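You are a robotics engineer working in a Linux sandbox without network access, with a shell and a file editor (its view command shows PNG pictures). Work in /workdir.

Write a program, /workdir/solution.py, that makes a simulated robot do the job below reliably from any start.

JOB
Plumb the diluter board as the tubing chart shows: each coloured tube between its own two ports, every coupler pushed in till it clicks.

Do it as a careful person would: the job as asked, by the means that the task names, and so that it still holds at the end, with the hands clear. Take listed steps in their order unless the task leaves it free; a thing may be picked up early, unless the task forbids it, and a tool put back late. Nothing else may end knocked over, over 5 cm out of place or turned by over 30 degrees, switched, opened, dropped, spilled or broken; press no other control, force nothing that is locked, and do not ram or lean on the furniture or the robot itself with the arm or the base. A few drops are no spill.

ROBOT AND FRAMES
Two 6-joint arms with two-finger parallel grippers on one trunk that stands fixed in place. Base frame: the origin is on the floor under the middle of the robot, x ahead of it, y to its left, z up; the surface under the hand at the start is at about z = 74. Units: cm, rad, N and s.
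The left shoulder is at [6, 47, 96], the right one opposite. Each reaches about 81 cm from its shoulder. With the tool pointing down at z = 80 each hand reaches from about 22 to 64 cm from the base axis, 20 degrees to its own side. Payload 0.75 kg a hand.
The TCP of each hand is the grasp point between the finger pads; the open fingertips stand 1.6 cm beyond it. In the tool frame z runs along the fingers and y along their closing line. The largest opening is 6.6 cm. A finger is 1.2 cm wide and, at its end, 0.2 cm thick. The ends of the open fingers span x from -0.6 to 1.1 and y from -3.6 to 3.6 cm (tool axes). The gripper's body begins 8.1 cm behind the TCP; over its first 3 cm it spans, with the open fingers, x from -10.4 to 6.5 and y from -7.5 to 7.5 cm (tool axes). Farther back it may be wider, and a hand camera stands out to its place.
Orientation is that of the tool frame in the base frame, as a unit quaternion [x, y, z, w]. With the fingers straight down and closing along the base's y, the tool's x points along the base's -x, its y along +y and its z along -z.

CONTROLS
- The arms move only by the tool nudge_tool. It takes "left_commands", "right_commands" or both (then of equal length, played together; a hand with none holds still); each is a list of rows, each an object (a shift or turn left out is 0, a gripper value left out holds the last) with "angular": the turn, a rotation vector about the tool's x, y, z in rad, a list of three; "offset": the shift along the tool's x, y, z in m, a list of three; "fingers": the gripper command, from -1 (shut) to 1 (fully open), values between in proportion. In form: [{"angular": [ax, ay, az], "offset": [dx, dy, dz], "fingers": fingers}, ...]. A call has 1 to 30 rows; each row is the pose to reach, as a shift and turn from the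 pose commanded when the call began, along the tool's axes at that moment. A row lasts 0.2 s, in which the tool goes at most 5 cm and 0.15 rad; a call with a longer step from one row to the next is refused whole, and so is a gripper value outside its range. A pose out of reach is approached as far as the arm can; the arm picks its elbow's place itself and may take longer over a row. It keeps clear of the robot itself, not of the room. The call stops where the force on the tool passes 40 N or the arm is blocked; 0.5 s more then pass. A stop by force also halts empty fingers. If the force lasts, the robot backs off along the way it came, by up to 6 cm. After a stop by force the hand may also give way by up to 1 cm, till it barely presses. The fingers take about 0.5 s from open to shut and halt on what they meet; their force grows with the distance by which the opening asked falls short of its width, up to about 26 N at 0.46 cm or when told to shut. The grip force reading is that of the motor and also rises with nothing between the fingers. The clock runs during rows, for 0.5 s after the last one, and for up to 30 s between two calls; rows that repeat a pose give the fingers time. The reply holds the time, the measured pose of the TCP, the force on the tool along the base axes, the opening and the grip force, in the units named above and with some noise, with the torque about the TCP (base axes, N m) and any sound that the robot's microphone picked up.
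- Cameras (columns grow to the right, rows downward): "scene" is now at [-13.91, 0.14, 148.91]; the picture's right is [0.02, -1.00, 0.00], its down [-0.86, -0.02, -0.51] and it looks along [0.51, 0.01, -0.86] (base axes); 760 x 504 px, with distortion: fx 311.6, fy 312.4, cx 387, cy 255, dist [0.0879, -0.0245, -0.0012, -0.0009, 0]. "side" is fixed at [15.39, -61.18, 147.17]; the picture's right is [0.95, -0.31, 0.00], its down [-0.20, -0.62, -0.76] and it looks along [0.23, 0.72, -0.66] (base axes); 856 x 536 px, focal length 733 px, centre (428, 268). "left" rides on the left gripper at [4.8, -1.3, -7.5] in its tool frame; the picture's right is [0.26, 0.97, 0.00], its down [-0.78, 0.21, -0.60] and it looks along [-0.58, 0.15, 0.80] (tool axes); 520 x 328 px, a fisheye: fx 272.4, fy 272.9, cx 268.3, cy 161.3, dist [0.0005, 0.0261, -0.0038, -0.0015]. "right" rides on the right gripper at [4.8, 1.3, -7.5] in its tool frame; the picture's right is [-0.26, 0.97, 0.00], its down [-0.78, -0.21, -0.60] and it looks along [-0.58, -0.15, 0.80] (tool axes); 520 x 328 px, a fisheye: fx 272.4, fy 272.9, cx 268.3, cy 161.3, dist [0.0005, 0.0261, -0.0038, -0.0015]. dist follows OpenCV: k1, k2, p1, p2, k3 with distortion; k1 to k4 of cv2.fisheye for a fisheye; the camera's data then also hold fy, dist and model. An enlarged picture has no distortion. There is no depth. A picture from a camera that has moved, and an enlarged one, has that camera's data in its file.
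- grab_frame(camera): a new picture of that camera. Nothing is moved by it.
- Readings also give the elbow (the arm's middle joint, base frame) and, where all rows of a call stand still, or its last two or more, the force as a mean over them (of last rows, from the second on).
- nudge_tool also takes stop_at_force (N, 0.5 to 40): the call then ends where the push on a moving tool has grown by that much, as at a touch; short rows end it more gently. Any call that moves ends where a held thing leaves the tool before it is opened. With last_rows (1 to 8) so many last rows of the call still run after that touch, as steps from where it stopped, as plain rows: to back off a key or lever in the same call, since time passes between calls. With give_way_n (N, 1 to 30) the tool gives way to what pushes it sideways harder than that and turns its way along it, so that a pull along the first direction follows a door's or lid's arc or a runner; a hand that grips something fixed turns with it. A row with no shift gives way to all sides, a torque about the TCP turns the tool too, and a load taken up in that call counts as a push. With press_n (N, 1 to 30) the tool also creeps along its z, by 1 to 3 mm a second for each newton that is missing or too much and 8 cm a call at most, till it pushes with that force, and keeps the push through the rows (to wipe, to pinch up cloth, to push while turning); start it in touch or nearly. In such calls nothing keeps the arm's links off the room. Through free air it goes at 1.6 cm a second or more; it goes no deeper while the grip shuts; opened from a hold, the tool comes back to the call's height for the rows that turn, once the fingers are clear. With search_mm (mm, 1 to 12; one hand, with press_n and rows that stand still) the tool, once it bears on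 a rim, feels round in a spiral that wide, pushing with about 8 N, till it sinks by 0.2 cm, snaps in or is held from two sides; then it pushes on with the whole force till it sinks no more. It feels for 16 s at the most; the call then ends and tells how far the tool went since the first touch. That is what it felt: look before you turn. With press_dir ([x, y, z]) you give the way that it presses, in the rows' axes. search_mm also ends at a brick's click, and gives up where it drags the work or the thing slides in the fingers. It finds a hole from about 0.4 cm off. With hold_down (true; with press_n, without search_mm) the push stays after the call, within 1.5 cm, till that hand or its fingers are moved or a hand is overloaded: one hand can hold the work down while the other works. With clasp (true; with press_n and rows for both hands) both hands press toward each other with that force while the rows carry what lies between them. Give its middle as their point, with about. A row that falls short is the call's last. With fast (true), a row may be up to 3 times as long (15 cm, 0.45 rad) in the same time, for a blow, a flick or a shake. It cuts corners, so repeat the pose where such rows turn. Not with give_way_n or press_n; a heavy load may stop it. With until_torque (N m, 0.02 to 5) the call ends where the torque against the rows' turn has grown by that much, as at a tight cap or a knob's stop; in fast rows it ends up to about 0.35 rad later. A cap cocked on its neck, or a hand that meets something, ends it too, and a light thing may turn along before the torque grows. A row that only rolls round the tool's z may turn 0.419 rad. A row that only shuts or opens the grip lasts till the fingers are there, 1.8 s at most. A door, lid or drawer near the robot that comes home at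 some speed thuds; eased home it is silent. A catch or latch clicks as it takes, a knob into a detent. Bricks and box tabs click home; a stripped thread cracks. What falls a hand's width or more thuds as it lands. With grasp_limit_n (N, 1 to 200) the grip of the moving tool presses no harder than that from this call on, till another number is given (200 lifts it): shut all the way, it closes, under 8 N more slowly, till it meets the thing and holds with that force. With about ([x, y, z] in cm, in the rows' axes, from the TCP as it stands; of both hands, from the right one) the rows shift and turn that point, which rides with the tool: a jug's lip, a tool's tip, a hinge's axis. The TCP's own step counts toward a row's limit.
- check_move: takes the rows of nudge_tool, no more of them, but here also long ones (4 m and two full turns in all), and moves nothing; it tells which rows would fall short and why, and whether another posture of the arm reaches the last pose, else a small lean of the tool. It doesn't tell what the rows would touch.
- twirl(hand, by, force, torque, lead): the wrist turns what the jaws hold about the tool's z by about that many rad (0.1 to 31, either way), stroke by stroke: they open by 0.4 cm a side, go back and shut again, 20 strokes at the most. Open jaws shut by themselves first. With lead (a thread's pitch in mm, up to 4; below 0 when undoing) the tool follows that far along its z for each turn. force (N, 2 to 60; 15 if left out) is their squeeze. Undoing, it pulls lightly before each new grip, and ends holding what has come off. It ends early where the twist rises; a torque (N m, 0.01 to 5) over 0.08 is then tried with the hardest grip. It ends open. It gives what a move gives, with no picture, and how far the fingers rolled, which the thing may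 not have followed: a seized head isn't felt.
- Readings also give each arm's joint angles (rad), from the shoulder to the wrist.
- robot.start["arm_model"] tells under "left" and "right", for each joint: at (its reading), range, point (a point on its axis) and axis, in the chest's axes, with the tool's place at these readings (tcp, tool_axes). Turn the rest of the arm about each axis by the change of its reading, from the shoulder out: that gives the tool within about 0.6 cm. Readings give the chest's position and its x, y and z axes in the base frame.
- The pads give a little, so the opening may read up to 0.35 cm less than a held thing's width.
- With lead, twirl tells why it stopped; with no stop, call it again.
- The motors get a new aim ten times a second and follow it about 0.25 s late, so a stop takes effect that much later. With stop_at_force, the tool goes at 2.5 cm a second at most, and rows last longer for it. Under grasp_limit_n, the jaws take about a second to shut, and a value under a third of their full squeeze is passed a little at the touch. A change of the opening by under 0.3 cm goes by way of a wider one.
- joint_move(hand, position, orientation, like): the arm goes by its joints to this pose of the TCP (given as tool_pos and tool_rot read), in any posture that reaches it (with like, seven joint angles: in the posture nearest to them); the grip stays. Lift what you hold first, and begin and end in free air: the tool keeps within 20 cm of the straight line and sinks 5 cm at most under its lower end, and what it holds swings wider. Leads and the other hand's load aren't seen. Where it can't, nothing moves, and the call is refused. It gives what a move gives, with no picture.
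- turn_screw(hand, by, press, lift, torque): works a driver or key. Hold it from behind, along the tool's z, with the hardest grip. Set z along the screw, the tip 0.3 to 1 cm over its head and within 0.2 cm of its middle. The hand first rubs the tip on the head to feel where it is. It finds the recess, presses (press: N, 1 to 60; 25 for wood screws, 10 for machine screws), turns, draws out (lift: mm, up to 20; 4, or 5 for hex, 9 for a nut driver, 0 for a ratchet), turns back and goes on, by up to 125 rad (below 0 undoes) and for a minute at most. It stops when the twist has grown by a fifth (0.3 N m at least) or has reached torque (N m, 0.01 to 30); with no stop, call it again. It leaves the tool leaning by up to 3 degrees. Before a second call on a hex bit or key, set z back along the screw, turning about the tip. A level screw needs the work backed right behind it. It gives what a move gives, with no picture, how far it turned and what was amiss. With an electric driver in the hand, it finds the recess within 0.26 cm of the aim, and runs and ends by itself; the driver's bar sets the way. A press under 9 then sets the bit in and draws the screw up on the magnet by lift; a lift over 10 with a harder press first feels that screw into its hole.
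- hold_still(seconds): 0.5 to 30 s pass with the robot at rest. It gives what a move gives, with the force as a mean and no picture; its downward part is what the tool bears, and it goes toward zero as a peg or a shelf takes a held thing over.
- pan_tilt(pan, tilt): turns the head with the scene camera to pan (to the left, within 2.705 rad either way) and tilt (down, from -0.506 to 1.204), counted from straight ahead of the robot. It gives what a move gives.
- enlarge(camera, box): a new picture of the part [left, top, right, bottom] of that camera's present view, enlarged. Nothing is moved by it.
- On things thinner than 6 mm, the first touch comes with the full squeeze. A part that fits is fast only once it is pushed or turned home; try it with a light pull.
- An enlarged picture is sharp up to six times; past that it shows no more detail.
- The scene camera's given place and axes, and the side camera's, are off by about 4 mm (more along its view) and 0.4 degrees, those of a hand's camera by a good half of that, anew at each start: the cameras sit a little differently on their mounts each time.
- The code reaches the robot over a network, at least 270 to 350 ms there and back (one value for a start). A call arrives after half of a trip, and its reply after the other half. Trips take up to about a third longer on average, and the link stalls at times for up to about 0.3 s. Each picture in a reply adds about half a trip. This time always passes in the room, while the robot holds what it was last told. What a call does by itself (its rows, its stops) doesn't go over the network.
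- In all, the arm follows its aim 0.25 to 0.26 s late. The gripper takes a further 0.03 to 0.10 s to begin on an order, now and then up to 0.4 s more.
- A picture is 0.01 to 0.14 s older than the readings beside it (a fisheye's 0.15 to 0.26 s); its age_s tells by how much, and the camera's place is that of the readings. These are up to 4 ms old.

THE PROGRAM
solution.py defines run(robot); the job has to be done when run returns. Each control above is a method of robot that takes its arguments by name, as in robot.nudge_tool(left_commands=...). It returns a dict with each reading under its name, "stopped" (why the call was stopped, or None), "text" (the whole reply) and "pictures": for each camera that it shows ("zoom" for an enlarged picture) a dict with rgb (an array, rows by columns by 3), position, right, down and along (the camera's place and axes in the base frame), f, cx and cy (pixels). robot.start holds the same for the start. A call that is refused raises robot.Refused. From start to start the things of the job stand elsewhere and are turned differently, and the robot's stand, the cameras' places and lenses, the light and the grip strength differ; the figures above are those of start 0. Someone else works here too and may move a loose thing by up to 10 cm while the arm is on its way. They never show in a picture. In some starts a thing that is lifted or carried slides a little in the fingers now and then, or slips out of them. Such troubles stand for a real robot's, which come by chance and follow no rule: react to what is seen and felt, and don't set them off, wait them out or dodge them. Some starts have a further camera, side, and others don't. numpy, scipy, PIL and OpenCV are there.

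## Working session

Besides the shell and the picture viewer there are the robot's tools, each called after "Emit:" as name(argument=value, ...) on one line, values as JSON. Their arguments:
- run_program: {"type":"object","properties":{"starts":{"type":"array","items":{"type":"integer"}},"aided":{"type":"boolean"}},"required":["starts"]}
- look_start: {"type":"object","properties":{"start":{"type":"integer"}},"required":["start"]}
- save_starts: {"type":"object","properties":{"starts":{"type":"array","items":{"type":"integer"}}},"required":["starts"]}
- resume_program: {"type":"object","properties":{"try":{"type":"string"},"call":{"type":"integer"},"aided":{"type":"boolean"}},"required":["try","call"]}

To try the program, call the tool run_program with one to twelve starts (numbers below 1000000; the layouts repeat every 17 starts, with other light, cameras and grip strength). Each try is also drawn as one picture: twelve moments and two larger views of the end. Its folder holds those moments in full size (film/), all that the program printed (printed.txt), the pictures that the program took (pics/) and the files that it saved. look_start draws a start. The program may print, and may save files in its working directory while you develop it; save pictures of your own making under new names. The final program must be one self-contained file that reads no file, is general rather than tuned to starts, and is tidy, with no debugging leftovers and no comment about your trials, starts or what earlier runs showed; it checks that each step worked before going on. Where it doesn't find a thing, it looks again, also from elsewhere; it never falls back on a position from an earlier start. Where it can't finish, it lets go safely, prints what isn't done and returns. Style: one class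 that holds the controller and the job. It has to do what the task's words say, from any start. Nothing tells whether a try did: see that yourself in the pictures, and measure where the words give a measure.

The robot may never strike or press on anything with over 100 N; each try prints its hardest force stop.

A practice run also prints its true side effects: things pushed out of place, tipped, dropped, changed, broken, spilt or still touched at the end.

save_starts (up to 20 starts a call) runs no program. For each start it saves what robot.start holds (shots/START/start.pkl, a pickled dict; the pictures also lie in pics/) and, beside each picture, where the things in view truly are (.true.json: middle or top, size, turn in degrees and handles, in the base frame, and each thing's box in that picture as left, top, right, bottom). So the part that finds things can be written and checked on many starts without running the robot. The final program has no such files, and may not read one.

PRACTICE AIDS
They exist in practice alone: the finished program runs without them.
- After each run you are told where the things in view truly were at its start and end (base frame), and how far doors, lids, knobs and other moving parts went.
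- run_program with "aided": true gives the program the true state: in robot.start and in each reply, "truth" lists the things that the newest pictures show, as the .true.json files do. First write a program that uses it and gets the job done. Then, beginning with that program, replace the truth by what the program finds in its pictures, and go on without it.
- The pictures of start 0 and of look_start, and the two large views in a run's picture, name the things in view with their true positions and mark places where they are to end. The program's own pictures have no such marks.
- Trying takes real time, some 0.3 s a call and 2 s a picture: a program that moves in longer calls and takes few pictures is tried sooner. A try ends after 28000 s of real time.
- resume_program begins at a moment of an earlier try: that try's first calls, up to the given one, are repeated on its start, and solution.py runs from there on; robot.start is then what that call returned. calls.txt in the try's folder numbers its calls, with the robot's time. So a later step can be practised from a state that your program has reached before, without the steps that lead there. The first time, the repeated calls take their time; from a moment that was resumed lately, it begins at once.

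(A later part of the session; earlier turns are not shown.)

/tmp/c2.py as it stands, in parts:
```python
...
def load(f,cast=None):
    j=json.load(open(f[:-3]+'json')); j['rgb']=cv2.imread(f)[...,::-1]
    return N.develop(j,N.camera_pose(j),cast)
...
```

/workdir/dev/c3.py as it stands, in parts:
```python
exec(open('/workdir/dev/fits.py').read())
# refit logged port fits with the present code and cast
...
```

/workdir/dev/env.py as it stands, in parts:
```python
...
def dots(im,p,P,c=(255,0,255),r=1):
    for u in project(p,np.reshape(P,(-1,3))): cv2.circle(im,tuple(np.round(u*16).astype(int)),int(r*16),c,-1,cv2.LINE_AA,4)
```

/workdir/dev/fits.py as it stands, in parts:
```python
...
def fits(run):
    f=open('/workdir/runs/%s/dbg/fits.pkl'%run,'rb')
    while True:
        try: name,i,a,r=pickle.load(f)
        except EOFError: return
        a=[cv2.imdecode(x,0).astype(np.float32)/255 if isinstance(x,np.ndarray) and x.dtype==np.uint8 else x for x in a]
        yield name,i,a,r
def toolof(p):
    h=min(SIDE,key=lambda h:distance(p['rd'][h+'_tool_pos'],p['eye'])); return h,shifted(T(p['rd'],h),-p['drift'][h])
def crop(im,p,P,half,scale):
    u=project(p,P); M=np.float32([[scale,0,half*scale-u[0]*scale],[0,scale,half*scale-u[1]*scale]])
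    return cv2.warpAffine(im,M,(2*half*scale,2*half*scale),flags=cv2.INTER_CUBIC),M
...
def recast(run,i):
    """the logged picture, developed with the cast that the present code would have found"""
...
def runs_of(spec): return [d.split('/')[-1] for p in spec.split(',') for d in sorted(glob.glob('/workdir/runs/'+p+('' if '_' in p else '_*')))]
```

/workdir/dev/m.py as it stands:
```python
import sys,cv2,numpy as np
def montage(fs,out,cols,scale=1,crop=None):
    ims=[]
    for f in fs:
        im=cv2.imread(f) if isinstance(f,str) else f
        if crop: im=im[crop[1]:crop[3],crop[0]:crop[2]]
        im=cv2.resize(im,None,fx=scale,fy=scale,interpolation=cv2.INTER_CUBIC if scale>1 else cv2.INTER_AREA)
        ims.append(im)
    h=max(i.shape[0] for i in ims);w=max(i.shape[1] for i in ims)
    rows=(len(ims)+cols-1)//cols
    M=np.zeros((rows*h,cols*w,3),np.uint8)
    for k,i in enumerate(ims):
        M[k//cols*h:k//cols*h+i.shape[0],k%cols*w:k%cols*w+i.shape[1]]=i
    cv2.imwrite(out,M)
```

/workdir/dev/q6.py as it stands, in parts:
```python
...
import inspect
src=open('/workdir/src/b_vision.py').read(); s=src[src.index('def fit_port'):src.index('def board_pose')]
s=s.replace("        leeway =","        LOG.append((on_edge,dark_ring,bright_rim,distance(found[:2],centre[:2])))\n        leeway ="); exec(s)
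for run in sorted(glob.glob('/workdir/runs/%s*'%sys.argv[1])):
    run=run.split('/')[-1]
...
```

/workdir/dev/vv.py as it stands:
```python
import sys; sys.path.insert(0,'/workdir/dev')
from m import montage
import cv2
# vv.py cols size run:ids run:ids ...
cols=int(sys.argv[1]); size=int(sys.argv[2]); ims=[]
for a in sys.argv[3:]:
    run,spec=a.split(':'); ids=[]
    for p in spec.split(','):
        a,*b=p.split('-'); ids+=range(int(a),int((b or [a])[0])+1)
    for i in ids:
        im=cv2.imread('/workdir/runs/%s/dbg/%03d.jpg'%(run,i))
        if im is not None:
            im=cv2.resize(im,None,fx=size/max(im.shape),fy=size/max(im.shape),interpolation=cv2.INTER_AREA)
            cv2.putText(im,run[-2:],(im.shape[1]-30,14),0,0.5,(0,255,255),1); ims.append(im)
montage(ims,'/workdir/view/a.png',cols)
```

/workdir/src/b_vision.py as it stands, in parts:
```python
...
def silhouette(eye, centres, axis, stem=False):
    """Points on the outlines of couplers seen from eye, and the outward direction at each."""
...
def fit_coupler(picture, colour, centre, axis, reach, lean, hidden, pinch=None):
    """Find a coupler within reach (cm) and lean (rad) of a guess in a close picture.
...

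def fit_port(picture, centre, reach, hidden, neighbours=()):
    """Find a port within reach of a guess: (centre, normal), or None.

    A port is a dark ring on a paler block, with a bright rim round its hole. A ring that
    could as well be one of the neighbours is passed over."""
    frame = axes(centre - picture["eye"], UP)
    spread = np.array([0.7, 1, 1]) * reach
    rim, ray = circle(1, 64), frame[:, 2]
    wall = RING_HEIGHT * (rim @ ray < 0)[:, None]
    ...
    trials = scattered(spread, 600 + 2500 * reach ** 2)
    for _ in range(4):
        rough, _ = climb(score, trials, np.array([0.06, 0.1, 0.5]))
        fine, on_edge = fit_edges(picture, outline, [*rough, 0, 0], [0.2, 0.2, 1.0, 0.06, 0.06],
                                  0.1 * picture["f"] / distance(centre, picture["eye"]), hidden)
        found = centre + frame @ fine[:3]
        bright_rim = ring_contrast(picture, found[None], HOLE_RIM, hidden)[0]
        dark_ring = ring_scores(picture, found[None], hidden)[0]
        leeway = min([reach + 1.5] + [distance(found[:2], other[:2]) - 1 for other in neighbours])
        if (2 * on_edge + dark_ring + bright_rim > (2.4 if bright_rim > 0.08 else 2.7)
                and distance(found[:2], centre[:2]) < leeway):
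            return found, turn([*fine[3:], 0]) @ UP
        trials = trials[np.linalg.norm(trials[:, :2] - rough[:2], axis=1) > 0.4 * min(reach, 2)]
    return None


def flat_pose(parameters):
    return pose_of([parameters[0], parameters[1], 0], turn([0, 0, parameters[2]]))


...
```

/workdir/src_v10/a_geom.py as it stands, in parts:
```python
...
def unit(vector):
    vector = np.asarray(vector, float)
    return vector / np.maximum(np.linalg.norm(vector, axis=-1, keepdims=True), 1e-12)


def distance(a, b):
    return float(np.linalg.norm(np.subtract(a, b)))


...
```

View /workdir/view/a.png

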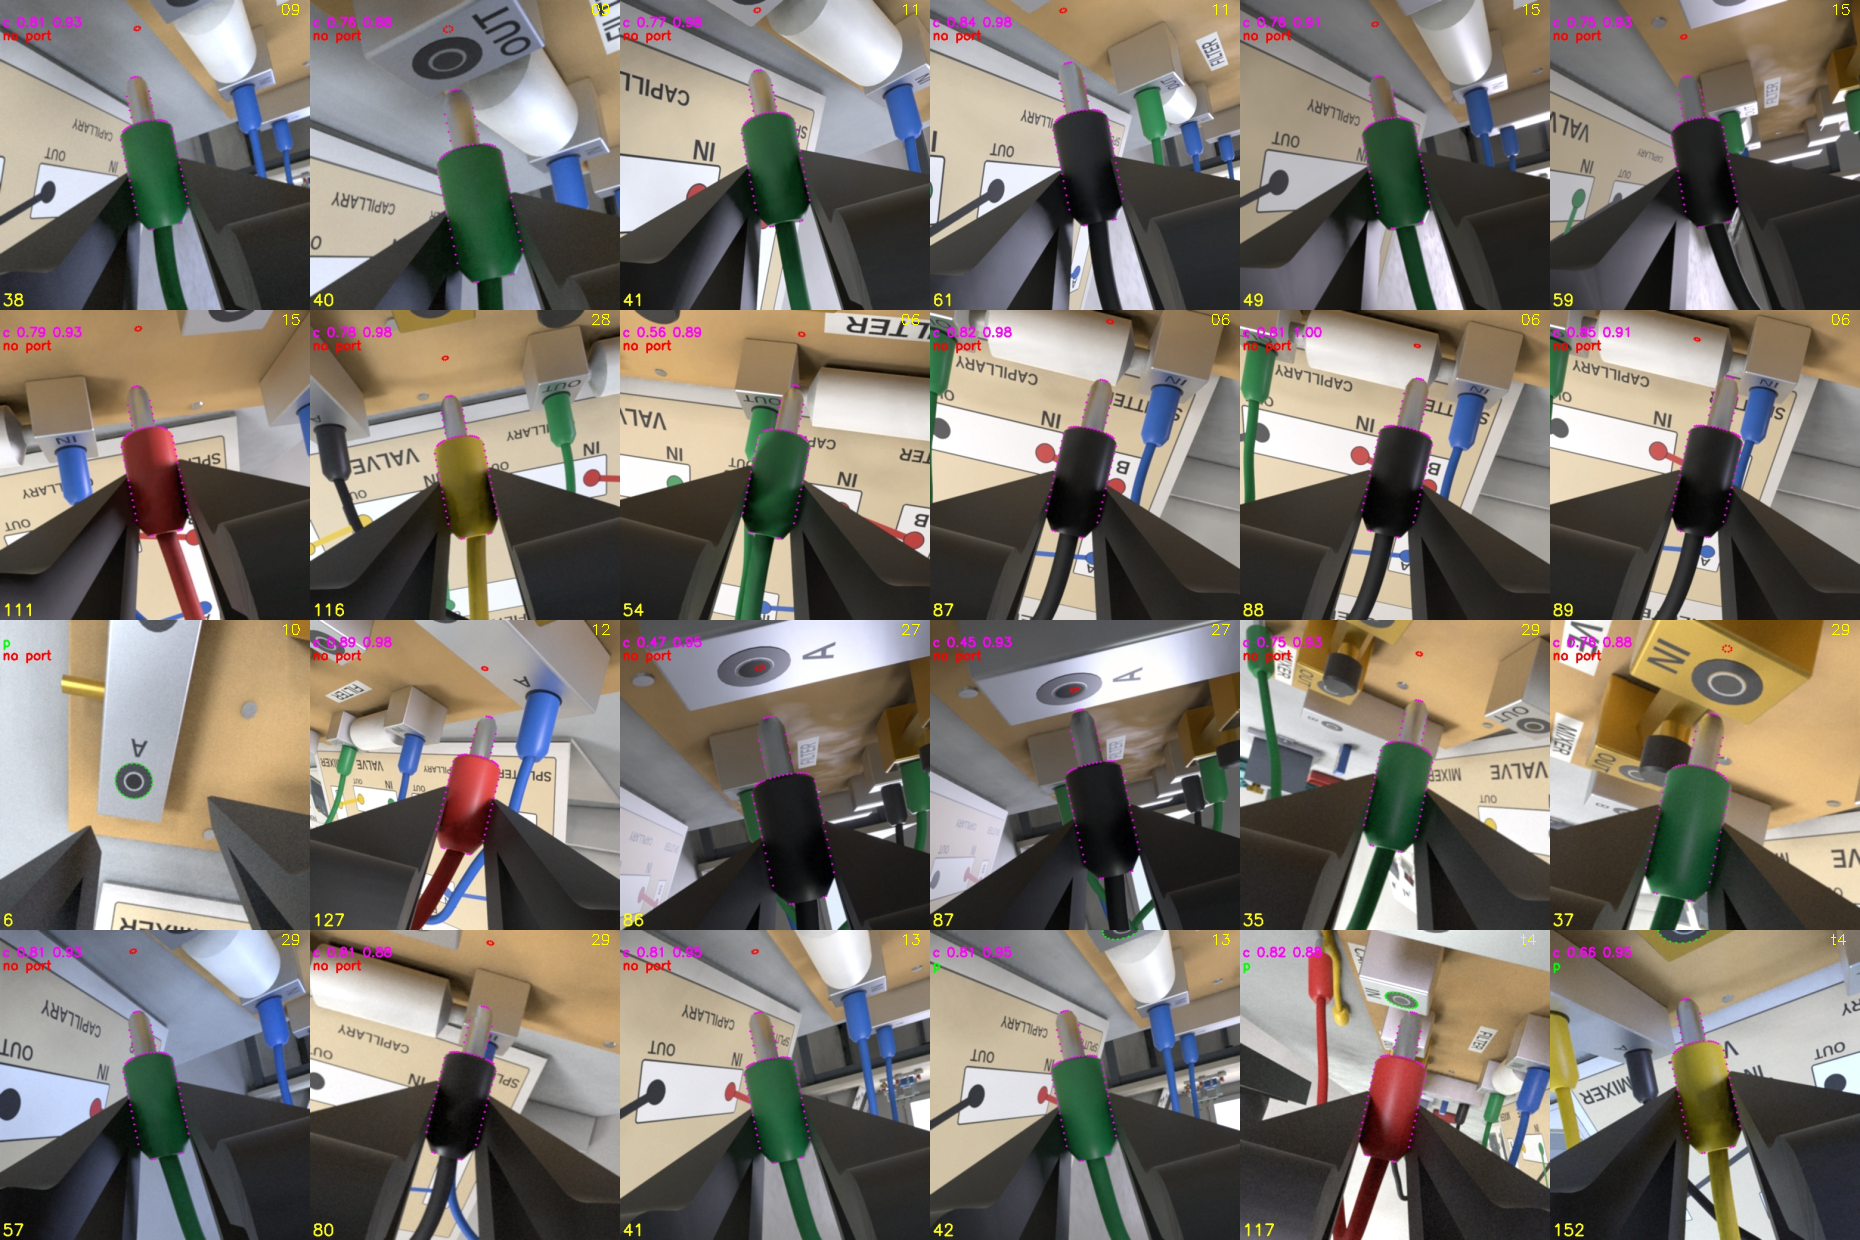

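```bash
cd /workdir && cat > dev/c4.py <<'E'
exec(open('/workdir/dev/fits.py').read())
src=open('/workdir/src/b_vision.py').read()
a=src.index('def fit_port'); b=src.index('def flat_pose')
body=src[a:b].replace("        leeway =","        LOG.append((on_edge,dark_ring,bright_rim,distance(found[:2],centre[:2])))\n        leeway =")
exec(body)
k,n=int(sys.argv[2]),int(sys.argv[3]); out=[]
for run in runs_of(sys.argv[1])[k::n]:
    for name,i,a,r in fits(run):
        if name!='port': continue
        p=recast(run,i); LOG=[]; f=fit_port(p,*a); out.append((run,i,a[1],f is not None,LOG))
pickle.dump(out,open('/tmp/pl%d.pkl'%k,'wb'))
E
(OMP_NUM_THREADS=1 python dev/c4.py 033,026,027,020,019 0 2 &  OMP_NUM_THREADS=1 python dev/c4.py 033,026,027,020,019 1 2; wait); python - <<'E'
import pickle,numpy as np
np.set_printoptions(precision=2,suppress=True,linewidth=200)
o=pickle.load(open('/tmp/pl0.pkl','rb'))+pickle.load(open('/tmp/pl1.pkl','rb'))
ok=np.array([l[-1] for r,i,re,f,l in o if f]); s=2*ok[:,0]+ok[:,1]+ok[:,2]
print(len(o),np.percentile(ok,[0,0.5,1,5,50],axis=0).T,np.percentile(s,[0,0.5,1,5,50]))
for r,i,re,f,l in o:
    if not f or len(l)>1: print(r,i,re,f,*['%.2f%s'%(2*x[0]+x[1]+x[2],np.array(x)) for x in l[:3]])
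E
python dev/s.py 027_start127 540 640 'SIGHT|line_up|plug|snap|put_down' | cut -c1-150
```

```text
2472 [[0.78 0.94 0.97 1.   1.  ]
 [0.46 0.6  0.63 0.76 0.94]
 [0.03 0.13 0.2  0.34 0.86]
 [0.   0.01 0.01 0.02 0.12]] [2.48 2.87 2.97 3.21 3.8 ]
026_start109 38 3.0 False 1.97[ 0.74  0.64 -0.15  3.24] 0.78[ 0.23  0.59 -0.27  2.75] 0.42[ 0.    0.53 -0.11  2.67]
026_start109 40 0.6 False 0.80[0.23 0.2  0.13 0.6 ] 0.81[0.23 0.25 0.09 0.47] 0.80[0.23 0.24 0.09 0.49]
026_start111 41 3.0 False 1.86[ 0.59  0.78 -0.08  2.94] 1.37[0.35 0.23 0.44 0.91] 1.17[0.3  0.29 0.29 2.77]
026_start111 61 3.0 False 1.36[0.35 0.49 0.17 2.55] 0.91[0.27 0.35 0.03 2.96] 1.26[0.31 0.25 0.39 1.94]
027_start115 49 3.0 False 0.69[0.2  0.25 0.04 0.66] 0.71[0.28 0.07 0.07 2.4 ] 0.92[0.25 0.25 0.17 2.27]
027_start115 59 3.0 False 1.82[ 0.7   0.57 -0.16  2.69] 0.46[ 0.    0.48 -0.02  2.98] 1.00[0.31 0.25 0.13 0.8 ]
027_start115 111 3.0 False 2.20[0.86 0.46 0.02 3.22] 0.71[0.   0.54 0.17 3.25] 0.88[ 0.38  0.21 -0.1   2.39]
027_start128 116 3.0 False 2.21[ 0.74  0.79 -0.06  0.85] 1.21[0.33 0.31 0.23 1.28] 1.91[0.48 0.45 0.5  2.72]
020_start10 12 0.6 False 1.68[0.55 0.53 0.05 0.33] 1.54[0.5  0.47 0.06 0.18] 1.54[0.5  0.47 0.06 0.18]
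020_start10 122 3.0 False 1.24[ 0.5   0.26 -0.01  2.34] 0.84[ 0.31  0.23 -0.01  3.03] 1.22[0.39 0.28 0.16 2.77]
020_start6 125 3.0 False 2.39[0.82 0.68 0.07 0.24] 1.64[ 0.58  0.63 -0.15  3.58] 0.87[0.27 0.27 0.06 1.15]
019_start11 4 0.6 False 0.40[0.04 0.29 0.03 0.07] 0.50[0.08 0.32 0.02 0.05] 0.50[0.08 0.32 0.02 0.05]
019_start11 5 0.6 False 0.13[0.   0.12 0.   0.03] 0.13[0.   0.12 0.   0.  ] 0.13[0.   0.12 0.   0.01]
019_start4 64 3.0 False 1.13[ 0.44  0.41 -0.15  0.98] 2.00[0.65 0.46 0.25 2.88] 1.49[ 0.48  0.62 -0.1   1.43]
019_start4 65 0.6 False 0.03[ 0.3  -0.06 -0.51  0.8 ] 0.07[ 0.31 -0.05 -0.5   0.8 ] 0.07[ 0.31 -0.05 -0.5   0.8 ]
019_start4 66 1.6 False 0.76[ 0.36 -0.02  0.05  0.75] 1.21[0.32 0.33 0.24 1.01] 1.13[ 0.57  0.21 -0.21  1.33]
019_start4 71 3.0 False 1.37[ 0.53  0.55 -0.24  2.02] 1.54[0.56 0.35 0.06 4.03] 1.41[0.46 0.42 0.08 0.86]
019_start4 102 3.0 False 1.82[0.47 0.47 0.42 2.9 ] 1.50[0.34 0.51 0.3  2.01] 0.79[ 0.48 -0.2   0.02  1.84]
019_start9 62 3.0 False 1.30[0.37 0.47 0.1  2.59] 0.84[ 0.28  0.34 -0.06  2.24] 0.80[ 0.25  0.33 -0.03  3.24]
026_start106 54 3.0 False 1.52[ 0.64  0.43 -0.18  1.58] 1.34[ 0.38  0.61 -0.02  2.27] 0.92[ 0.76  0.05 -0.66  0.85]
026_start106 87 3.0 False 1.43[0.35 0.48 0.25 0.65] 1.12[ 0.58 -0.08  0.05  4.73] 2.18[0.7  0.56 0.23 1.88]
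026_start106 88 3.0 False 1.67[0.47 0.49 0.24 2.12] 1.97[0.65 0.48 0.19 1.57] 1.44[0.52 0.3  0.1  2.64]
026_start106 89 3.0 False 1.14[ 0.46 -0.04  0.27  3.45] 1.63[0.47 0.49 0.21 0.99] 1.01[0.3  0.37 0.05 2.62]
026_start110 6 0.6 False 2.06[ 0.7   0.71 -0.05  0.17] 2.06[ 0.7   0.71 -0.06  0.17] 2.06[ 0.7   0.71 -0.06  0.17]
026_start112 127 3.0 False 1.50[ 0.66 -0.16  0.35  4.15] 1.58[0.52 0.49 0.06 1.26] 0.80[ 0.34  0.12 -0.01  2.06]
027_start127 86 0.6 False 2.56[ 1.    0.8  -0.23  0.14] 2.56[ 1.    0.8  -0.23  0.14] 2.56[ 1.    0.8  -0.23  0.14]
027_start127 87 1.6 False 1.65[ 0.56  0.69 -0.16  0.59] 0.89[0.26 0.32 0.05 1.67] 0.93[ 0.36  0.21 -0.    2.41]
027_start129 35 3.0 False 2.06[ 0.78  0.62 -0.13  2.44] 1.92[ 0.69  0.78 -0.23  3.58] 1.91[0.62 0.56 0.11 3.33]
027_start129 37 0.6 False 0.53[0.11 0.11 0.2  0.33] 0.79[0.19 0.28 0.14 0.52] 0.69[0.13 0.16 0.27 0.34]
027_start129 57 3.0 False 1.33[ 0.43  0.61 -0.14  2.16] 0.81[ 0.23  0.44 -0.09  1.52] 0.96[0.27 0.2  0.23 1.64]
027_start129 80 3.0 False 1.58[0.28 0.47 0.54 3.07] 1.17[0.33 0.49 0.02 2.73] 0.71[0.08 0.35 0.2  1.76]
020_start13 41 3.0 False 1.15[0.34 0.27 0.2  2.43] 0.51[ 0.25  0.15 -0.14  3.24] 0.65[0.23 0.1  0.08 2.51]
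020_start13 42 3.0 False 2.37[0.9  0.47 0.1  2.25] 0.65[ 0.31  0.32 -0.29  2.66] 0.60[0.   0.52 0.09 1.94]
020_start4 49 0.5 False 2.18[0.76 0.6  0.07 0.11] 2.18[0.76 0.6  0.07 0.11] 2.18[0.76 0.6  0.07 0.11]
020_start4 117 3.0 False 3.54[1.   0.89 0.65 5.83] 1.38[0.43 0.35 0.16 1.4 ] 1.03[ 0.36  0.39 -0.08  0.51]
020_start4 220 3.0 False 1.15[ 0.38  0.42 -0.03  1.43] 0.78[ 0.25  0.38 -0.1   2.94] 0.86[0.34 0.07 0.1  1.46]
020_start7 6 0.6 False 0.76[0.   0.55 0.21 0.03] 0.76[0.   0.55 0.21 0.1 ] 0.76[0.   0.55 0.21 0.09]
019_start13 40 0.5 False 2.30[0.66 0.6  0.38 0.17] 2.30[0.66 0.6  0.38 0.17] 2.30[0.66 0.6  0.38 0.17]
019_start13 44 0.5 False 2.11[0.63 0.65 0.19 0.19] 2.11[0.63 0.65 0.19 0.19] 2.11[0.63 0.65 0.19 0.19]
019_start13 50 0.5 False 1.98[0.61 0.59 0.17 0.18] 1.98[0.61 0.59 0.17 0.18] 1.98[0.61 0.59 0.17 0.18]
019_start13 54 0.5 False 2.30[0.66 0.64 0.34 0.17] 2.30[0.66 0.64 0.34 0.17] 2.30[0.66 0.64 0.34 0.17]
019_start13 61 0.5 False 2.24[0.62 0.74 0.27 0.23] 2.24[0.62 0.74 0.27 0.23] 2.24[0.62 0.74 0.27 0.23]
019_start2 95 3.0 False 1.84[ 0.7   0.57 -0.14  1.93] 1.05[ 0.39  0.52 -0.26  0.7 ] 1.12[ 0.31  0.57 -0.07  0.96]
019_start7 6 0.6 False 1.02[0.   0.56 0.47 0.58] 0.83[0.   0.54 0.29 0.03] 1.02[0.   0.56 0.46 0.52]
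===== 027_start127
571.4 #247 > plug right black capillary out
571.4 #248 SIGHT tip-port(fwd,left,up) [-3.17 0.95 2.49] tilt [3.24 2.69] held [0.51 0.00 1.93] a50.1 y0.3 
571.4 #248 > line_up right black capillary out [52.40 -3.21 78.23] [0.01 0.03 1.00]
574.4 #250 SIGHT tip-port(fwd,left,up) [0.11 -0.05 1.46] tilt [0.81 0.20] held [0.51 0.00 1.92] a49.7 y0.4 
579.1 #253 SIGHT tip-port(fwd,left,up) [-0.00 -0.06 0.55] tilt [0.39 -0.17] held [0.51 0.01 1.92] a49.7 y0.3 
579.1 #253 < line_up ([52.28 -3.05 78.13], [0.02 0.04 1.00]) 
582.2 #255 SIGHT tip-port(fwd,left,up) [-0.08 0.00 -0.34] tilt [0.05 0.45] held [0.52 0.02 1.90] a50.1 y0.6 
585.5 #256 !! None heard: snap
586.7 #257 < plug True 
628.7 #276 > plug right black mixer A
628.7 #277 SIGHT tip-port(fwd,left,up) [-2.45 0.10 2.16] tilt [-6.58 0.72] held [0.97 0.02 1.71] a60.7 y0.7 
628.7 #277 > line_up right black mixer A [59.04 -23.30 78.68] [0.00 -0.02 1.00]
631.6 #279 SIGHT held [0.97 0.02 1.71] a60.9 y0.5 
```

```bash
cd /workdir && cat > dev/c5.py <<'E'
exec(open('/workdir/dev/fits.py').read())
run='033_start68004'; ims=[]
for name,i,a,r in fits(run):
    if name=='coupler' and i in (56,57,62,68):
        p=recast(run,i); h,t=toolof(p)
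        tr=[x for x in p['truth'] if x['name']=='green coupler']
        print(i,'eye',p['eye'],'guess',a[1],a[2],'drift',p['drift'][h],[ (x['centre'],x.get('turn'),x.get('size')) for x in tr])
        for ax,c,re,le in ((a[2],a[1],a[3],a[4]),(unit([-0.6,0,-0.8]),np.array([52.6,5,76.8]),1.5,0.3),(a[2],a[1],3.5,0.85)):
            f=fit_coupler(p,'green',c,ax,re,le,a[5]); print('   ',f[0],f[1],np.array(f[2:]))
            im=bgr(p); dots(im,p,silhouette(p['eye'],f[0],f[1],True)[0],r=2); ims.append(cv2.resize(im,None,fx=420/max(im.shape),fy=420/max(im.shape),interpolation=cv2.INTER_AREA))
p=recast(run,55); im,M=crop(bgr(p),p,np.array([53,4.9,78.]),70,3); ims=ims[:6]+[im]
print(p['truth'][0])
montage(ims,'/workdir/view/a.png',4)
E
python dev/c5.py
```

```text
56 eye [39.93  4.49 85.48] guess [52.56  5.01 77.19] [-0.06  0.04 -1.  ] drift [ 0.89 -1.26 -0.06] [([53.0, 4.9, 76.8], None, [1.5, 1.5, 4.2]), ([55.8, -5.0, 78.7], None, [1.5, 1.5, 4.2])]
    [51.05  4.76 76.86] [ 0.08  0.01 -1.  ] [0.94 0.61]
    [51.    4.78 76.64] [-0.6   0.01 -0.8 ] [0.85 0.56]
    [51.04  4.75 76.87] [ 0.1   0.01 -0.99] [0.93 0.57]
57 eye [40.05  4.11 80.37] guess [51.04  4.75 76.87] [ 0.1   0.01 -0.99] drift [ 0.89 -1.26 -0.06] [([53.0, 4.9, 76.8], None, [1.5, 1.5, 4.2]), ([55.8, -5.0, 78.7], None, [1.5, 1.5, 4.2])]
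    [52.    5.38 76.02] [ 0.09  0.14 -0.99] [0.65 0.43]
    [50.9   5.19 76.6 ] [-0.91 -0.02 -0.42] [0.91 0.62]
    [51.47  5.3  76.26] [ 0.51  0.15 -0.85] [0.82 0.54]
62 eye [39.94  4.26 85.34] guess [52.56  5.01 77.19] [-0.06  0.04 -1.  ] drift [ 0.89 -1.26 -0.06] [([53.0, 4.9, 76.8], None, [1.5, 1.5, 4.2]), ([55.8, -5.0, 78.7], None, [1.5, 1.5, 4.2])]
    [51.1   4.74 76.87] [ 0.08  0.03 -1.  ] [0.93 0.61]
    [51.07  4.77 76.63] [-0.58  0.02 -0.82] [0.81 0.6 ]
    [51.1   4.74 76.87] [ 0.08  0.03 -1.  ] [0.93 0.61]
68 eye [39.73  4.48 85.4 ] guess [52.53  5.01 77.19] [-0.06  0.04 -1.  ] drift [ 0.89 -1.26 -0.06] [([53.0, 4.9, 76.8], None, [1.5, 1.5, 4.2]), ([55.8, -5.0, 78.7], None, [1.5, 1.5, 4.2])]
    [51.09  4.76 76.83] [ 0.13  0.01 -0.99] [0.94 0.59]
    [50.98  4.77 76.65] [-0.59  0.   -0.81] [0.78 0.67]
    [50.97  4.77 76.66] [-0.59  0.   -0.81] [0.78 0.69]
{'name': 'black tube', 'centre': [23.4, -1.1, 74.3], 'corners': [[22.8, -18.1, 74.7], [22.8, -18.1, 74.7], [23.7, 15.9, 74.7], [23.7, 15.9, 74.7]], 'top_z': 74.7}
```

View /workdir/view/a.png

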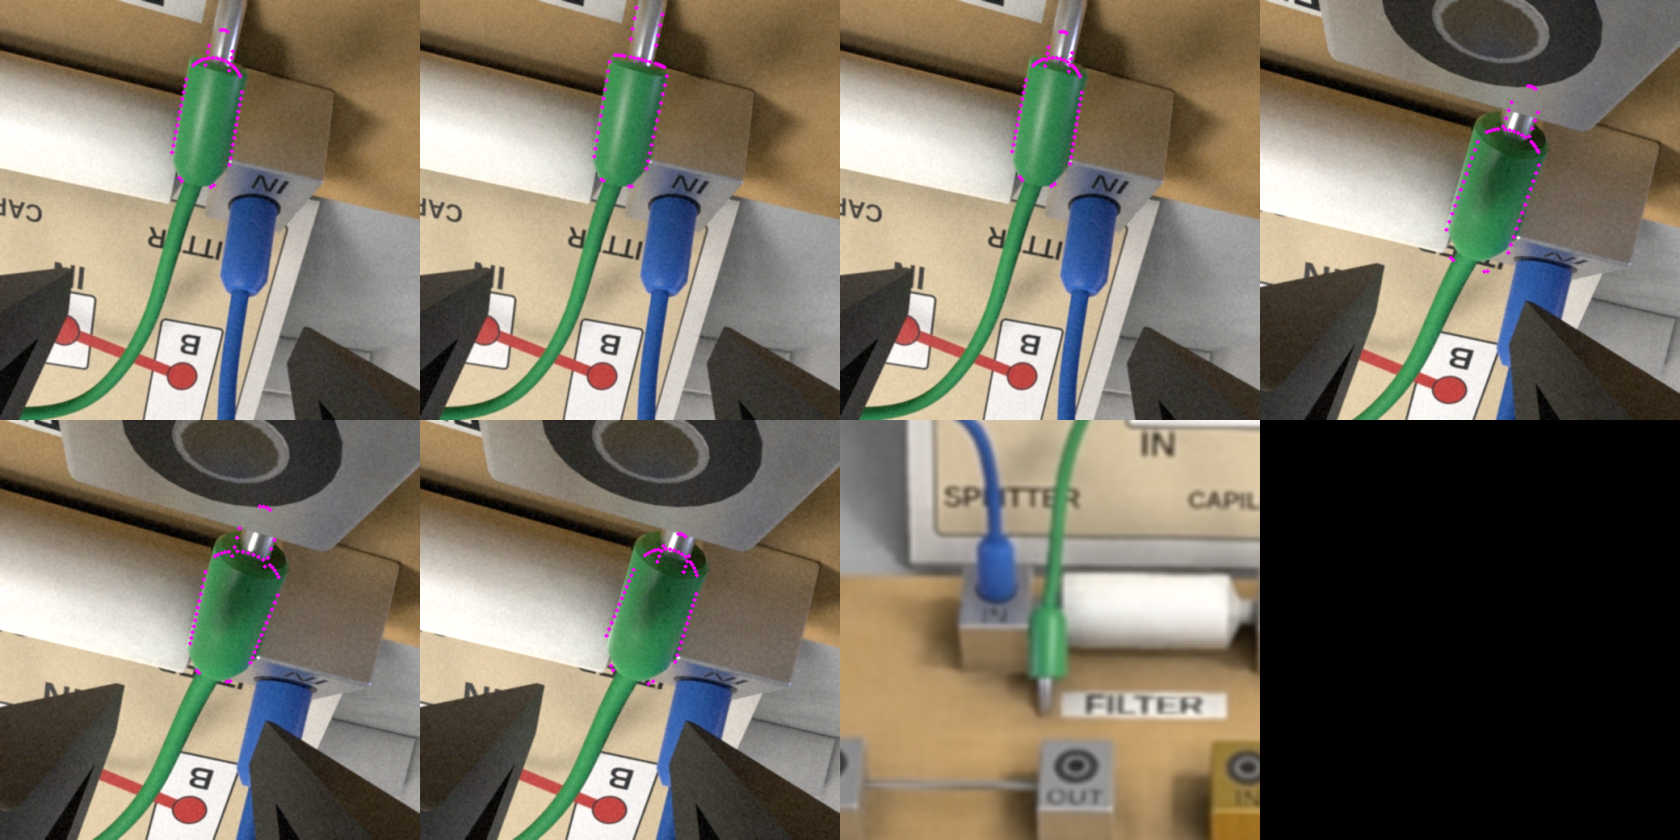

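```bash
cd /workdir && python dev/s.py 033_start68004 524 651 | grep -v "seen \(red\|yel\|bla\)" | cut -c1-175;  python dev/s.py 033_start68004 1234 1640 'green|!!|STOP|grip|< pick' | cut -c1-175; python dev/vv.py 5 370 033_start68004:75-89
```

```text
===== 033_start68004
524.7 #211 drive l 38 to [28.00 45.00 102.00] err [-0.13 -0.03 0.07] dq (-1, -6, 2, 4, 1, 1) w 5.03 F (4, -1, 0) 
524.7 #211 < advance None 
524.7 #212 seen green pic74 [52.55 5.01 77.19] [-0.06 0.04 -1.00] true-seen [0.45 -0.11 -0.39]
524.7 #212 > advance green PLAN 16.6 r a52 2,4>-13,-6 h-0
524.7 #212 > approach green PLAN 16.6 r a52 2,4>-13,-6 h-0
534.3 #214 drive r 27 to [48.87 3.91 87.20] err [-0.23 0.26 0.39] dq (5, -7, 3, -4, -3, 6) w 4.96 F (-4, -6, 2) 
534.3 #215 fit_coupler pic75 green at [51.21 5.67 77.53] d [-1.35 0.66 0.34] ax [-0.71 -0.04 -0.71] deg 41.82 m 0.57 0.91
542.9 #216 drive r 26 to [28.00 -45.00 102.00] err [-0.09 0.14 0.10] dq (4, -9, 4, 3, -3, -1) w 4.96 F (5, 1, 1) 
552.5 #219 drive l 27 to [51.30 6.70 84.16] err [-0.08 -0.27 0.36] dq (2, -11, 12, 8, -15, -2) w 5.03 F (-6, 6, 1) 
552.5 #220 fit_coupler pic76 green at [52.59 4.97 77.44] d [1.38 -0.70 0.86] ax [-0.76 -0.02 -0.65] deg 4.78 m 0.98 0.95
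552.5 #220 < approach (PLAN 10.3 l a52 1,4>valve in h-20, ([52.59 4.97 77.44], [-0.76 -0.02 -0.65])) 
552.5 #220 > pick left green PLAN 10.3 l a52 1,4>valve in h-20 ([52.59 4.97 77.44], [-0.76 -0.02 -0.65])
556.4 #221 drive l 8 to [52.98 5.50 81.26] err [0.27 -0.07 0.48] dq (0, -9, 3, -6, -10, 2) w 2.73 F (2, -2, 2) 
556.4 #222 fit_coupler pic77 green at [52.74 4.94 77.19] d [0.15 -0.03 -0.25] ax [-0.75 -0.02 -0.66] deg 1.05 m 0.97 0.77
558.5 #223 !! stopped in row 4 (left hand): the force on the tool passed its limit at 40 N (the readings are from after the stop) 
558.5 #223 drive l 8 to [53.30 5.18 78.83] err [0.26 -0.48 5.50] dq (2, -110, 46, 3, 8, 1) w 2.73 F (5, -3, 1) STOPPED
558.5 #223 < pick False 
558.5 #223 > let_go left
559.5 #224 grip l 2.70 -> 2.73 0.10
562.3 #226 drive l 5 to [52.90 5.68 89.08] err [-0.30 0.12 -0.77] dq (3, -1, 24, -4, -6, 8) w 2.73 F (7, -6, -2) 
562.3 #226 < let_go None 
569.0 #227 drive l 29 to [28.00 45.00 102.00] err [-0.08 0.10 -0.28] dq (0, 8, 3, -4, 3, 0) w 5.03 F (0, 0, 0) 
569.0 #227 < advance None 
569.0 #228 seen green pic78 [52.61 5.02 77.19] [0.05 0.04 -1.00] true-seen [0.39 -0.12 -0.39]
569.0 #228 > advance green PLAN 22.0 l a52 2,4>-12,-0 h-20
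569.0 #228 > approach green PLAN 22.0 l a52 2,4>-12,-0 h-20
579.0 #230 drive l 29 to [48.19 6.17 86.93] err [-0.09 -0.18 0.29] dq (2, -5, -2, 9, -2, -10) w 5.03 F (-4, 3, 2) 
579.0 #231 fit_coupler pic79 green at [50.74 4.88 76.92] d [-1.87 -0.14 -0.28] ax [0.54 -0.25 -0.80] deg 34.91 m 0.68 0.85
588.1 #232 drive l 29 to [28.00 45.00 102.00] err [-0.06 -0.16 0.07] dq (4, -3, 0, 4, 1, 4) w 5.03 F (4, -3, 1) 
596.8 #235 drive r 30 to [49.40 2.33 83.90] err [-0.10 0.16 0.28] dq (3, -2, -5, -5, 4, 7) w 4.96 F (-8, -8, 2) 
596.8 #236 fit_coupler pic80 green at [51.39 5.01 77.36] d [0.65 0.13 0.58] ax [0.49 -0.60 -0.63] deg 22.55 m 0.31 0.29
596.8 #237 fit_coupler pic81 green at [51.75 5.24 76.64] d [1.01 0.36 -0.15] ax [0.27 0.57 -0.78] deg 50.94 m 0.48 0.39
596.8 #237 < approach None 
607.8 #239 drive r 30 to [28.00 -45.00 102.00] err [-0.03 -0.10 0.12] dq (-2, -6, 1, -3, 0, -4) w 4.96 F (4, 1, 1) 
607.8 #239 < advance None 
607.8 #240 seen green pic82 [52.57 5.01 77.19] [-0.06 0.04 -1.00] true-seen [0.43 -0.11 -0.39]
607.8 #240 > advance green PLAN 16.6 r a52 2,4>-13,-6 h-0
607.8 #240 > approach green PLAN 16.6 r a52 2,4>-13,-6 h-0
617.3 #242 drive r 26 to [48.89 3.90 87.20] err [-0.25 0.23 0.32] dq (6, -3, -4, 3, 6, -5) w 4.96 F (-4, -5, 2) 
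617.3 #243 fit_coupler pic83 green at [52.50 5.72 76.04] d [-0.07 0.70 -1.15] ax [-0.71 -0.05 -0.70] deg 42.48 m 0.49 0.80
617.3 #243 < approach None 
625.0 #244 drive r 26 to [28.00 -45.00 102.00] err [-0.01 0.04 0.10] dq (-3, -4, 0, 6, 0, -2) w 4.96 F (5, 1, 1) 
625.0 #244 < advance None 
625.0 #245 seen green pic84 [52.60 5.02 77.19] [0.05 0.05 -1.00] true-seen [0.40 -0.12 -0.39]
625.0 #245 > advance green PLAN 21.5 l a52 2,4>-12,-0 h-20
625.0 #245 > approach green PLAN 21.5 l a52 2,4>-12,-0 h-20
635.1 #247 drive l 29 to [48.13 5.99 86.93] err [-0.24 -0.15 0.25] dq (4, -8, 5, 1, -3, 2) w 5.03 F (-4, 4, 2) 
635.1 #248 fit_coupler pic85 green at [50.27 4.88 76.57] d [-2.33 -0.14 -0.63] ax [-0.47 -0.07 -0.88] deg 31.93 m 0.62 0.67
642.9 #249 drive l 27 to [48.88 6.72 84.28] err [-0.09 0.03 0.12] dq (-1, -4, 3, 12, 2, -8) w 5.03 F (-6, 5, 1) 
642.9 #250 fit_coupler pic86 green at [52.36 5.26 77.86] d [2.09 0.38 0.91] ax [-0.82 0.02 -0.57] deg 27.41 m 1.00 0.89
642.9 #250 < approach None 
650.1 #251 drive l 24 to [28.00 45.00 102.00] err [0.00 -0.00 0.10] dq (4, -1, -2, -4, 2, 6) w 5.03 F (5, -1, 1) 
650.1 #251 < advance None 
650.1 #252 seen green pic87 [52.56 5.01 77.19] [-0.06 0.04 -1.00] true-seen [0.44 -0.11 -0.39]
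650.1 #252 > advance black PLAN 7.6 r a90 -28,-21>-19,-25 h-79
650.1 #252 > approach black PLAN 7.6 r a90 -28,-21>-19,-25 h-79
===== 033_start68004
1235.0 #491 seen green pic165 [52.51 4.99 77.19] [-0.06 0.03 -1.00] true-seen [0.49 -0.09 -0.39]
1235.0 #492 seen green pic166 [52.51 4.97 77.19] [-0.07 0.02 -1.00] true-seen [0.49 -0.07 -0.39]
1235.0 #492 > advance green PLAN 22.2 l a52 2,4>-12,-0 h-20
1235.0 #492 > approach green PLAN 22.2 l a52 2,4>-12,-0 h-20
1244.6 #495 fit_coupler pic167 green at [50.84 4.65 77.03] d [-1.67 -0.32 -0.16] ax [-0.59 -0.01 -0.81] deg 32.57 m 0.62 0.96
1253.0 #497 fit_coupler pic168 green at [52.36 4.97 77.55] d [1.51 0.32 0.76] ax [-0.76 -0.02 -0.65] deg 12.87 m 1.00 0.89
1253.0 #497 > pick left green PLAN 13.3 l a52 0,3>valve in h-20 ([52.36 4.97 77.55], [-0.76 -0.02 -0.65])
1257.2 #499 fit_coupler pic169 green at [52.47 5.13 77.28] d [0.11 0.17 -0.27] ax [-0.74 -0.02 -0.67] deg 1.12 m 1.00 0.82
1260.5 #500 !! stopped in row 8 (left hand): the force on the tool passed its limit at 40 N (the readings are from after the stop) 
1260.5 #500 drive l 8 to [53.01 5.33 78.93] err [0.71 -0.46 4.10] dq (1, -58, -12, -9, 16, 7) w 2.75 F (-11, 10, 1) STOPPED
1260.5 #500 < pick False 
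1261.6 #501 grip l 2.70 -> 2.75 0.50
1271.4 #505 seen green pic170 [52.59 5.03 77.19] [0.05 0.05 -1.00] true-seen [0.41 -0.13 -0.39]
1271.4 #505 > advance green PLAN 25.4 l a52 2,4>-12,-0 h-20
1271.4 #505 > approach green PLAN 25.4 l a52 2,4>-12,-0 h-20
1280.4 #508 fit_coupler pic171 green at [51.09 4.82 76.88] d [-1.49 -0.20 -0.32] ax [0.23 -0.06 -0.97] deg 12.51 m 0.64 0.79
1280.4 #508 > pick left green PLAN 25.4 l a52 2,4>-12,-0 h-20 ([51.09 4.82 76.88], [0.23 -0.06 -0.97])
1288.6 #512 fit_coupler pic172 green at [50.89 5.60 75.83] d [-0.20 0.78 -1.04] ax [0.37 0.07 -0.93] deg 11.22 m 0.62 0.62
1297.8 #517 fit_coupler pic173 green at [50.55 5.38 76.00] d [-0.34 -0.23 0.17] ax [0.45 -0.07 -0.89] deg 9.43 m 0.77 0.38
1297.8 #518 fit_coupler pic174 green at [51.24 5.36 76.13] d [0.35 -0.24 0.29] ax [0.53 -0.09 -0.84] deg 13.91 m 0.77 0.45
1297.8 #518 < pick False 
1300.3 #519 grip l 2.70 -> 2.75 0.20
1302.0 #520 !! stopped in row 4 (left hand): the force on the tool passed its limit at 42 N (the readings are from after the stop) 
1302.0 #520 drive l 4 to [45.27 5.89 83.76] err [1.63 0.57 -1.79] dq (-37, 50, -38, -9, -26, 37) w 3.09 F (3, -1, 1) STOPPED
1311.7 #524 seen green pic175 [52.69 5.06 77.19] [-0.03 0.06 -1.00] true-seen [0.31 -0.16 -0.39]
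1311.7 #524 > advance green PLAN 23.8 r a52 2,4>-13,-6 h-0
1311.7 #524 > approach green PLAN 23.8 r a52 2,4>-13,-6 h-0
1323.6 #528 fit_coupler pic176 green at [55.85 6.54 76.14] d [3.15 1.47 -1.05] ax [-0.57 0.06 -0.82] deg 33.03 m 0.32 0.50
1323.6 #529 fit_coupler pic177 green at [54.69 6.34 76.88] d [2.00 1.28 -0.31] ax [-0.72 0.14 -0.68] deg 45.08 m 0.31 0.48
1333.0 #531 seen green pic178 [52.58 4.98 77.19] [-0.07 0.03 -1.00] true-seen [0.42 -0.08 -0.39]
1333.0 #531 > advance green PLAN 26.5 r a52 2,4>-13,-6 h-0
1333.0 #531 > approach green PLAN 26.5 r a52 2,4>-13,-6 h-0
1344.9 #535 fit_coupler pic179 green at [53.99 6.53 75.96] d [1.41 1.55 -1.24] ax [-0.48 0.03 -0.88] deg 24.81 m 0.54 0.46
1344.9 #536 fit_coupler pic180 green at [53.98 6.56 75.67] d [1.40 1.58 -1.53] ax [-0.73 -0.01 -0.68] deg 43.58 m 0.66 0.57
1363.6 #541 fit_coupler pic181 green at [52.39 5.24 77.64] d [-1.58 -1.32 1.11] ax [-0.81 0.03 -0.59] deg 6.81 m 0.68 0.92
1363.6 #541 > pick left green PLAN 25.4 l a70 4,5>-12,-0 h-20 ([52.39 5.24 77.64], [-0.81 0.03 -0.59])
1373.6 #546 fit_coupler pic182 green at [52.56 5.16 77.43] d [0.17 -0.09 -0.21] ax [-0.76 -0.01 -0.65] deg 4.76 m 0.93 0.94
1382.6 #551 fit_coupler pic183 green at [52.38 5.32 77.40] d [-0.18 0.16 -0.03] ax [-0.73 -0.01 -0.68] deg 2.32 m 0.94 0.84
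1391.4 #555 < pick False 
1392.4 #556 grip l 2.70 -> 2.68 0.00
1396.0 #558 !! stopped in row 5 (left hand): the force on the tool passed its limit at 40 N (the readings are from after the stop) 
1396.0 #558 drive l 26 to [28.00 45.00 102.00] err [25.69 -37.45 -15.23] dq (573, 1220, -1090, -69, -575, 515) w 4.99 F (-6, 6, -4) STOPPED
1404.7 #562 seen green pic184 [51.04 12.73 76.75] [-0.01 0.62 -0.79] true-seen [0.36 0.07 -0.15]
1404.7 #562 > advance green PLAN 15.3 l a52 1,12>valve in h-20
1404.7 #562 > approach green PLAN 15.3 l a52 1,12>valve in h-20
1416.1 #566 fit_coupler pic185 green at [51.42 11.30 75.48] d [0.38 -1.43 -1.27] ax [0.57 0.01 -0.82] deg 49.36 m 0.52 0.48
1416.1 #567 fit_coupler pic186 green at [50.68 11.81 75.81] d [-0.36 -0.92 -0.95] ax [0.39 0.25 -0.89] deg 31.68 m 0.67 0.52
1431.3 #570 fit_coupler pic187 green at [51.18 12.93 76.76] d [0.50 1.12 -0.20] ax [-0.40 0.69 -0.60] deg 56.18 m 0.77 0.96
1443.3 #573 fit_coupler pic188 green at [50.92 12.49 76.37] d [-0.26 -0.44 0.01] ax [-0.40 0.71 -0.58] deg 1.53 m 0.94 0.96
1443.3 #573 > pick left green PLAN 15.0 l a52 1,12>valve in h-20 ([50.92 12.49 76.37], [-0.40 0.71 -0.58])
1447.2 #575 fit_coupler pic189 green at [50.82 12.70 76.36] d [-0.11 0.21 -0.01] ax [-0.40 0.70 -0.59] deg 0.46 m 0.76 0.95
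1456.2 #580 fit_coupler pic190 green at [50.72 12.84 76.35] d [-0.09 0.14 -0.01] ax [-0.43 0.70 -0.57] deg 1.97 m 0.81 0.88
1458.1 #581 grip l 0 -> 1.30 32.50
1458.1 #581 < pick True 
1458.1 #581 > deliver left green [64.16 -10.62 76.37]
1463.5 #582 !! stopped in row 22 (left hand): the arm was blocked 
1463.5 #582 drive l 25 to [43.48 -1.85 84.57] err [6.84 8.54 1.29] dq (-166, -62, 43, 116, 40, -171) w 1.30 F (5, -3, -4) STOPPED
1463.5 #582 > put_down left green [64.16 -10.62 76.37]
1469.5 #584 !! stopped in row 19 (left hand): the arm was blocked 
1469.5 #584 drive l 26 to [39.24 0.95 77.99] err [7.61 7.37 5.20] dq (-162, -90, -10, -49, 125, -63) w 1.30 F (3, 1, -2) STOPPED
1470.8 #585 grip l 2.70 -> 2.75 0.90
1479.5 #589 seen green pic191 [50.28 11.45 76.94] [-0.04 0.48 -0.88] true-seen [0.42 0.05 -0.24]
1479.5 #590 seen green pic192 [50.27 11.46 76.92] [-0.06 0.49 -0.87] true-seen [0.43 0.04 -0.22]
1479.5 #590 > advance green PLAN 15.2 l a52 -0,10>valve in h-20
1479.5 #590 > approach green PLAN 15.2 l a52 -0,10>valve in h-20
1489.7 #593 fit_coupler pic193 green at [51.17 9.61 73.97] d [0.91 -1.84 -2.95] ax [-0.36 0.40 -0.84] deg 18.11 m 0.61 0.41
1489.7 #594 fit_coupler pic194 green at [50.94 10.17 74.51] d [0.67 -1.28 -2.41] ax [-0.62 0.62 -0.48] deg 40.33 m 0.52 0.46
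1498.8 #596 seen green pic195 [50.28 11.47 76.93] [-0.06 0.49 -0.87] true-seen [0.42 0.03 -0.23]
1498.8 #596 > advance green PLAN 17.9 l a52 -0,10>valve in h-20
1498.8 #596 > approach green PLAN 17.9 l a52 -0,10>valve in h-20
1508.6 #599 fit_coupler pic196 green at [50.99 9.54 74.09] d [0.71 -1.93 -2.84] ax [-0.40 0.44 -0.80] deg 20.39 m 0.48 0.45
1508.6 #600 fit_coupler pic197 green at [49.74 10.60 76.06] d [-0.53 -0.87 -0.86] ax [0.65 -0.14 -0.74] deg 57.21 m 0.67 0.57
1526.2 #603 fit_coupler pic198 green at [50.68 10.86 77.50] d [0.93 0.26 0.84] ax [-0.21 -0.55 -0.81] deg 57.39 m 0.55 0.52
1550.1 #608 fit_coupler pic199 green at [49.72 11.81 76.64] d [-0.96 0.96 -0.16] ax [-0.38 -0.75 -0.55] deg 21.14 m 0.25 0.32
1550.1 #609 fit_coupler pic200 green at [49.68 11.27 77.65] d [-0.99 0.42 0.85] ax [-0.48 0.28 -0.83] deg 51.73 m 0.28 0.34
1561.1 #612 seen green pic201 [50.29 11.45 76.95] [-0.02 0.47 -0.88] true-seen [0.41 0.05 -0.25]
1561.1 #612 > advance green PLAN 21.3 l a52 -0,10>valve in h-20
1561.1 #612 > approach green PLAN 21.3 l a52 -0,10>valve in h-20
1571.2 #615 fit_coupler pic202 green at [50.93 10.89 74.86] d [0.64 -0.56 -2.09] ax [0.63 -0.23 -0.74] deg 58.00 m 0.42 0.55
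1571.2 #616 fit_coupler pic203 green at [51.41 10.17 73.98] d [1.12 -1.28 -2.97] ax [-0.48 0.53 -0.70] deg 28.97 m 0.43 0.46
1580.4 #618 seen green pic204 [50.28 11.45 76.95] [-0.03 0.47 -0.88] true-seen [0.42 0.05 -0.25]
1580.4 #618 > advance green PLAN 22.4 l a52 -0,10>valve in h-20
1580.4 #618 > approach green PLAN 22.4 l a52 -0,10>valve in h-20
1593.4 #622 fit_coupler pic205 green at [50.40 11.64 76.90] d [0.12 0.18 -0.06] ax [-0.51 0.50 -0.70] deg 29.36 m 0.94 0.91
1605.0 #625 fit_coupler pic206 green at [49.95 11.31 76.55] d [-0.45 -0.33 -0.02] ax [-0.53 0.55 -0.65] deg 4.47 m 0.92 0.98
1605.0 #625 > pick left green PLAN 15.7 l a52 -0,10>valve in h-20 ([49.95 11.31 76.55], [-0.53 0.55 -0.65])
1609.2 #627 fit_coupler pic207 green at [49.93 11.52 76.51] d [-0.03 0.22 -0.04] ax [-0.52 0.55 -0.66] deg 1.11 m 0.79 0.91
1612.0 #629 fit_coupler pic208 green at [49.80 11.65 76.51] d [-0.13 0.13 0.00] ax [-0.53 0.54 -0.65] deg 1.05 m 0.86 0.86
1613.9 #630 grip l 0 -> 1.27 32.50
1613.9 #630 < pick True 
1613.9 #630 > deliver left green [68.32 -7.99 76.55]
1618.8 #631 !! stopped in row 20 (left hand): the arm was blocked 
1618.8 #631 drive l 22 to [43.58 -1.89 84.54] err [6.70 8.37 1.36] dq (-162, -60, 32, 137, 52, -185) w 1.27 F (2, 2, -3) STOPPED
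1618.8 #631 > put_down left green [68.32 -7.99 76.55]
1623.6 #633 !! stopped in row 13 (left hand): the arm was blocked 
1623.6 #633 drive l 20 to [39.30 0.92 77.91] err [7.71 7.35 5.65] dq (-164, -92, -21, -43, 137, -68) w 1.27 F (-1, 5, -2) STOPPED
1624.9 #634 grip l 2.70 -> 2.68 1.10
1633.4 #638 seen green pic209 [50.76 11.52 76.92] [-0.04 0.50 -0.87] true-seen [0.34 -0.02 -0.22]
1633.4 #638 END seated {splitter A:blue, filter in:blue, filter out:green, mixer A:black, capillary out:black, splitter B:red, capillary in:red, mixer B:yellow, valve out:yell
```

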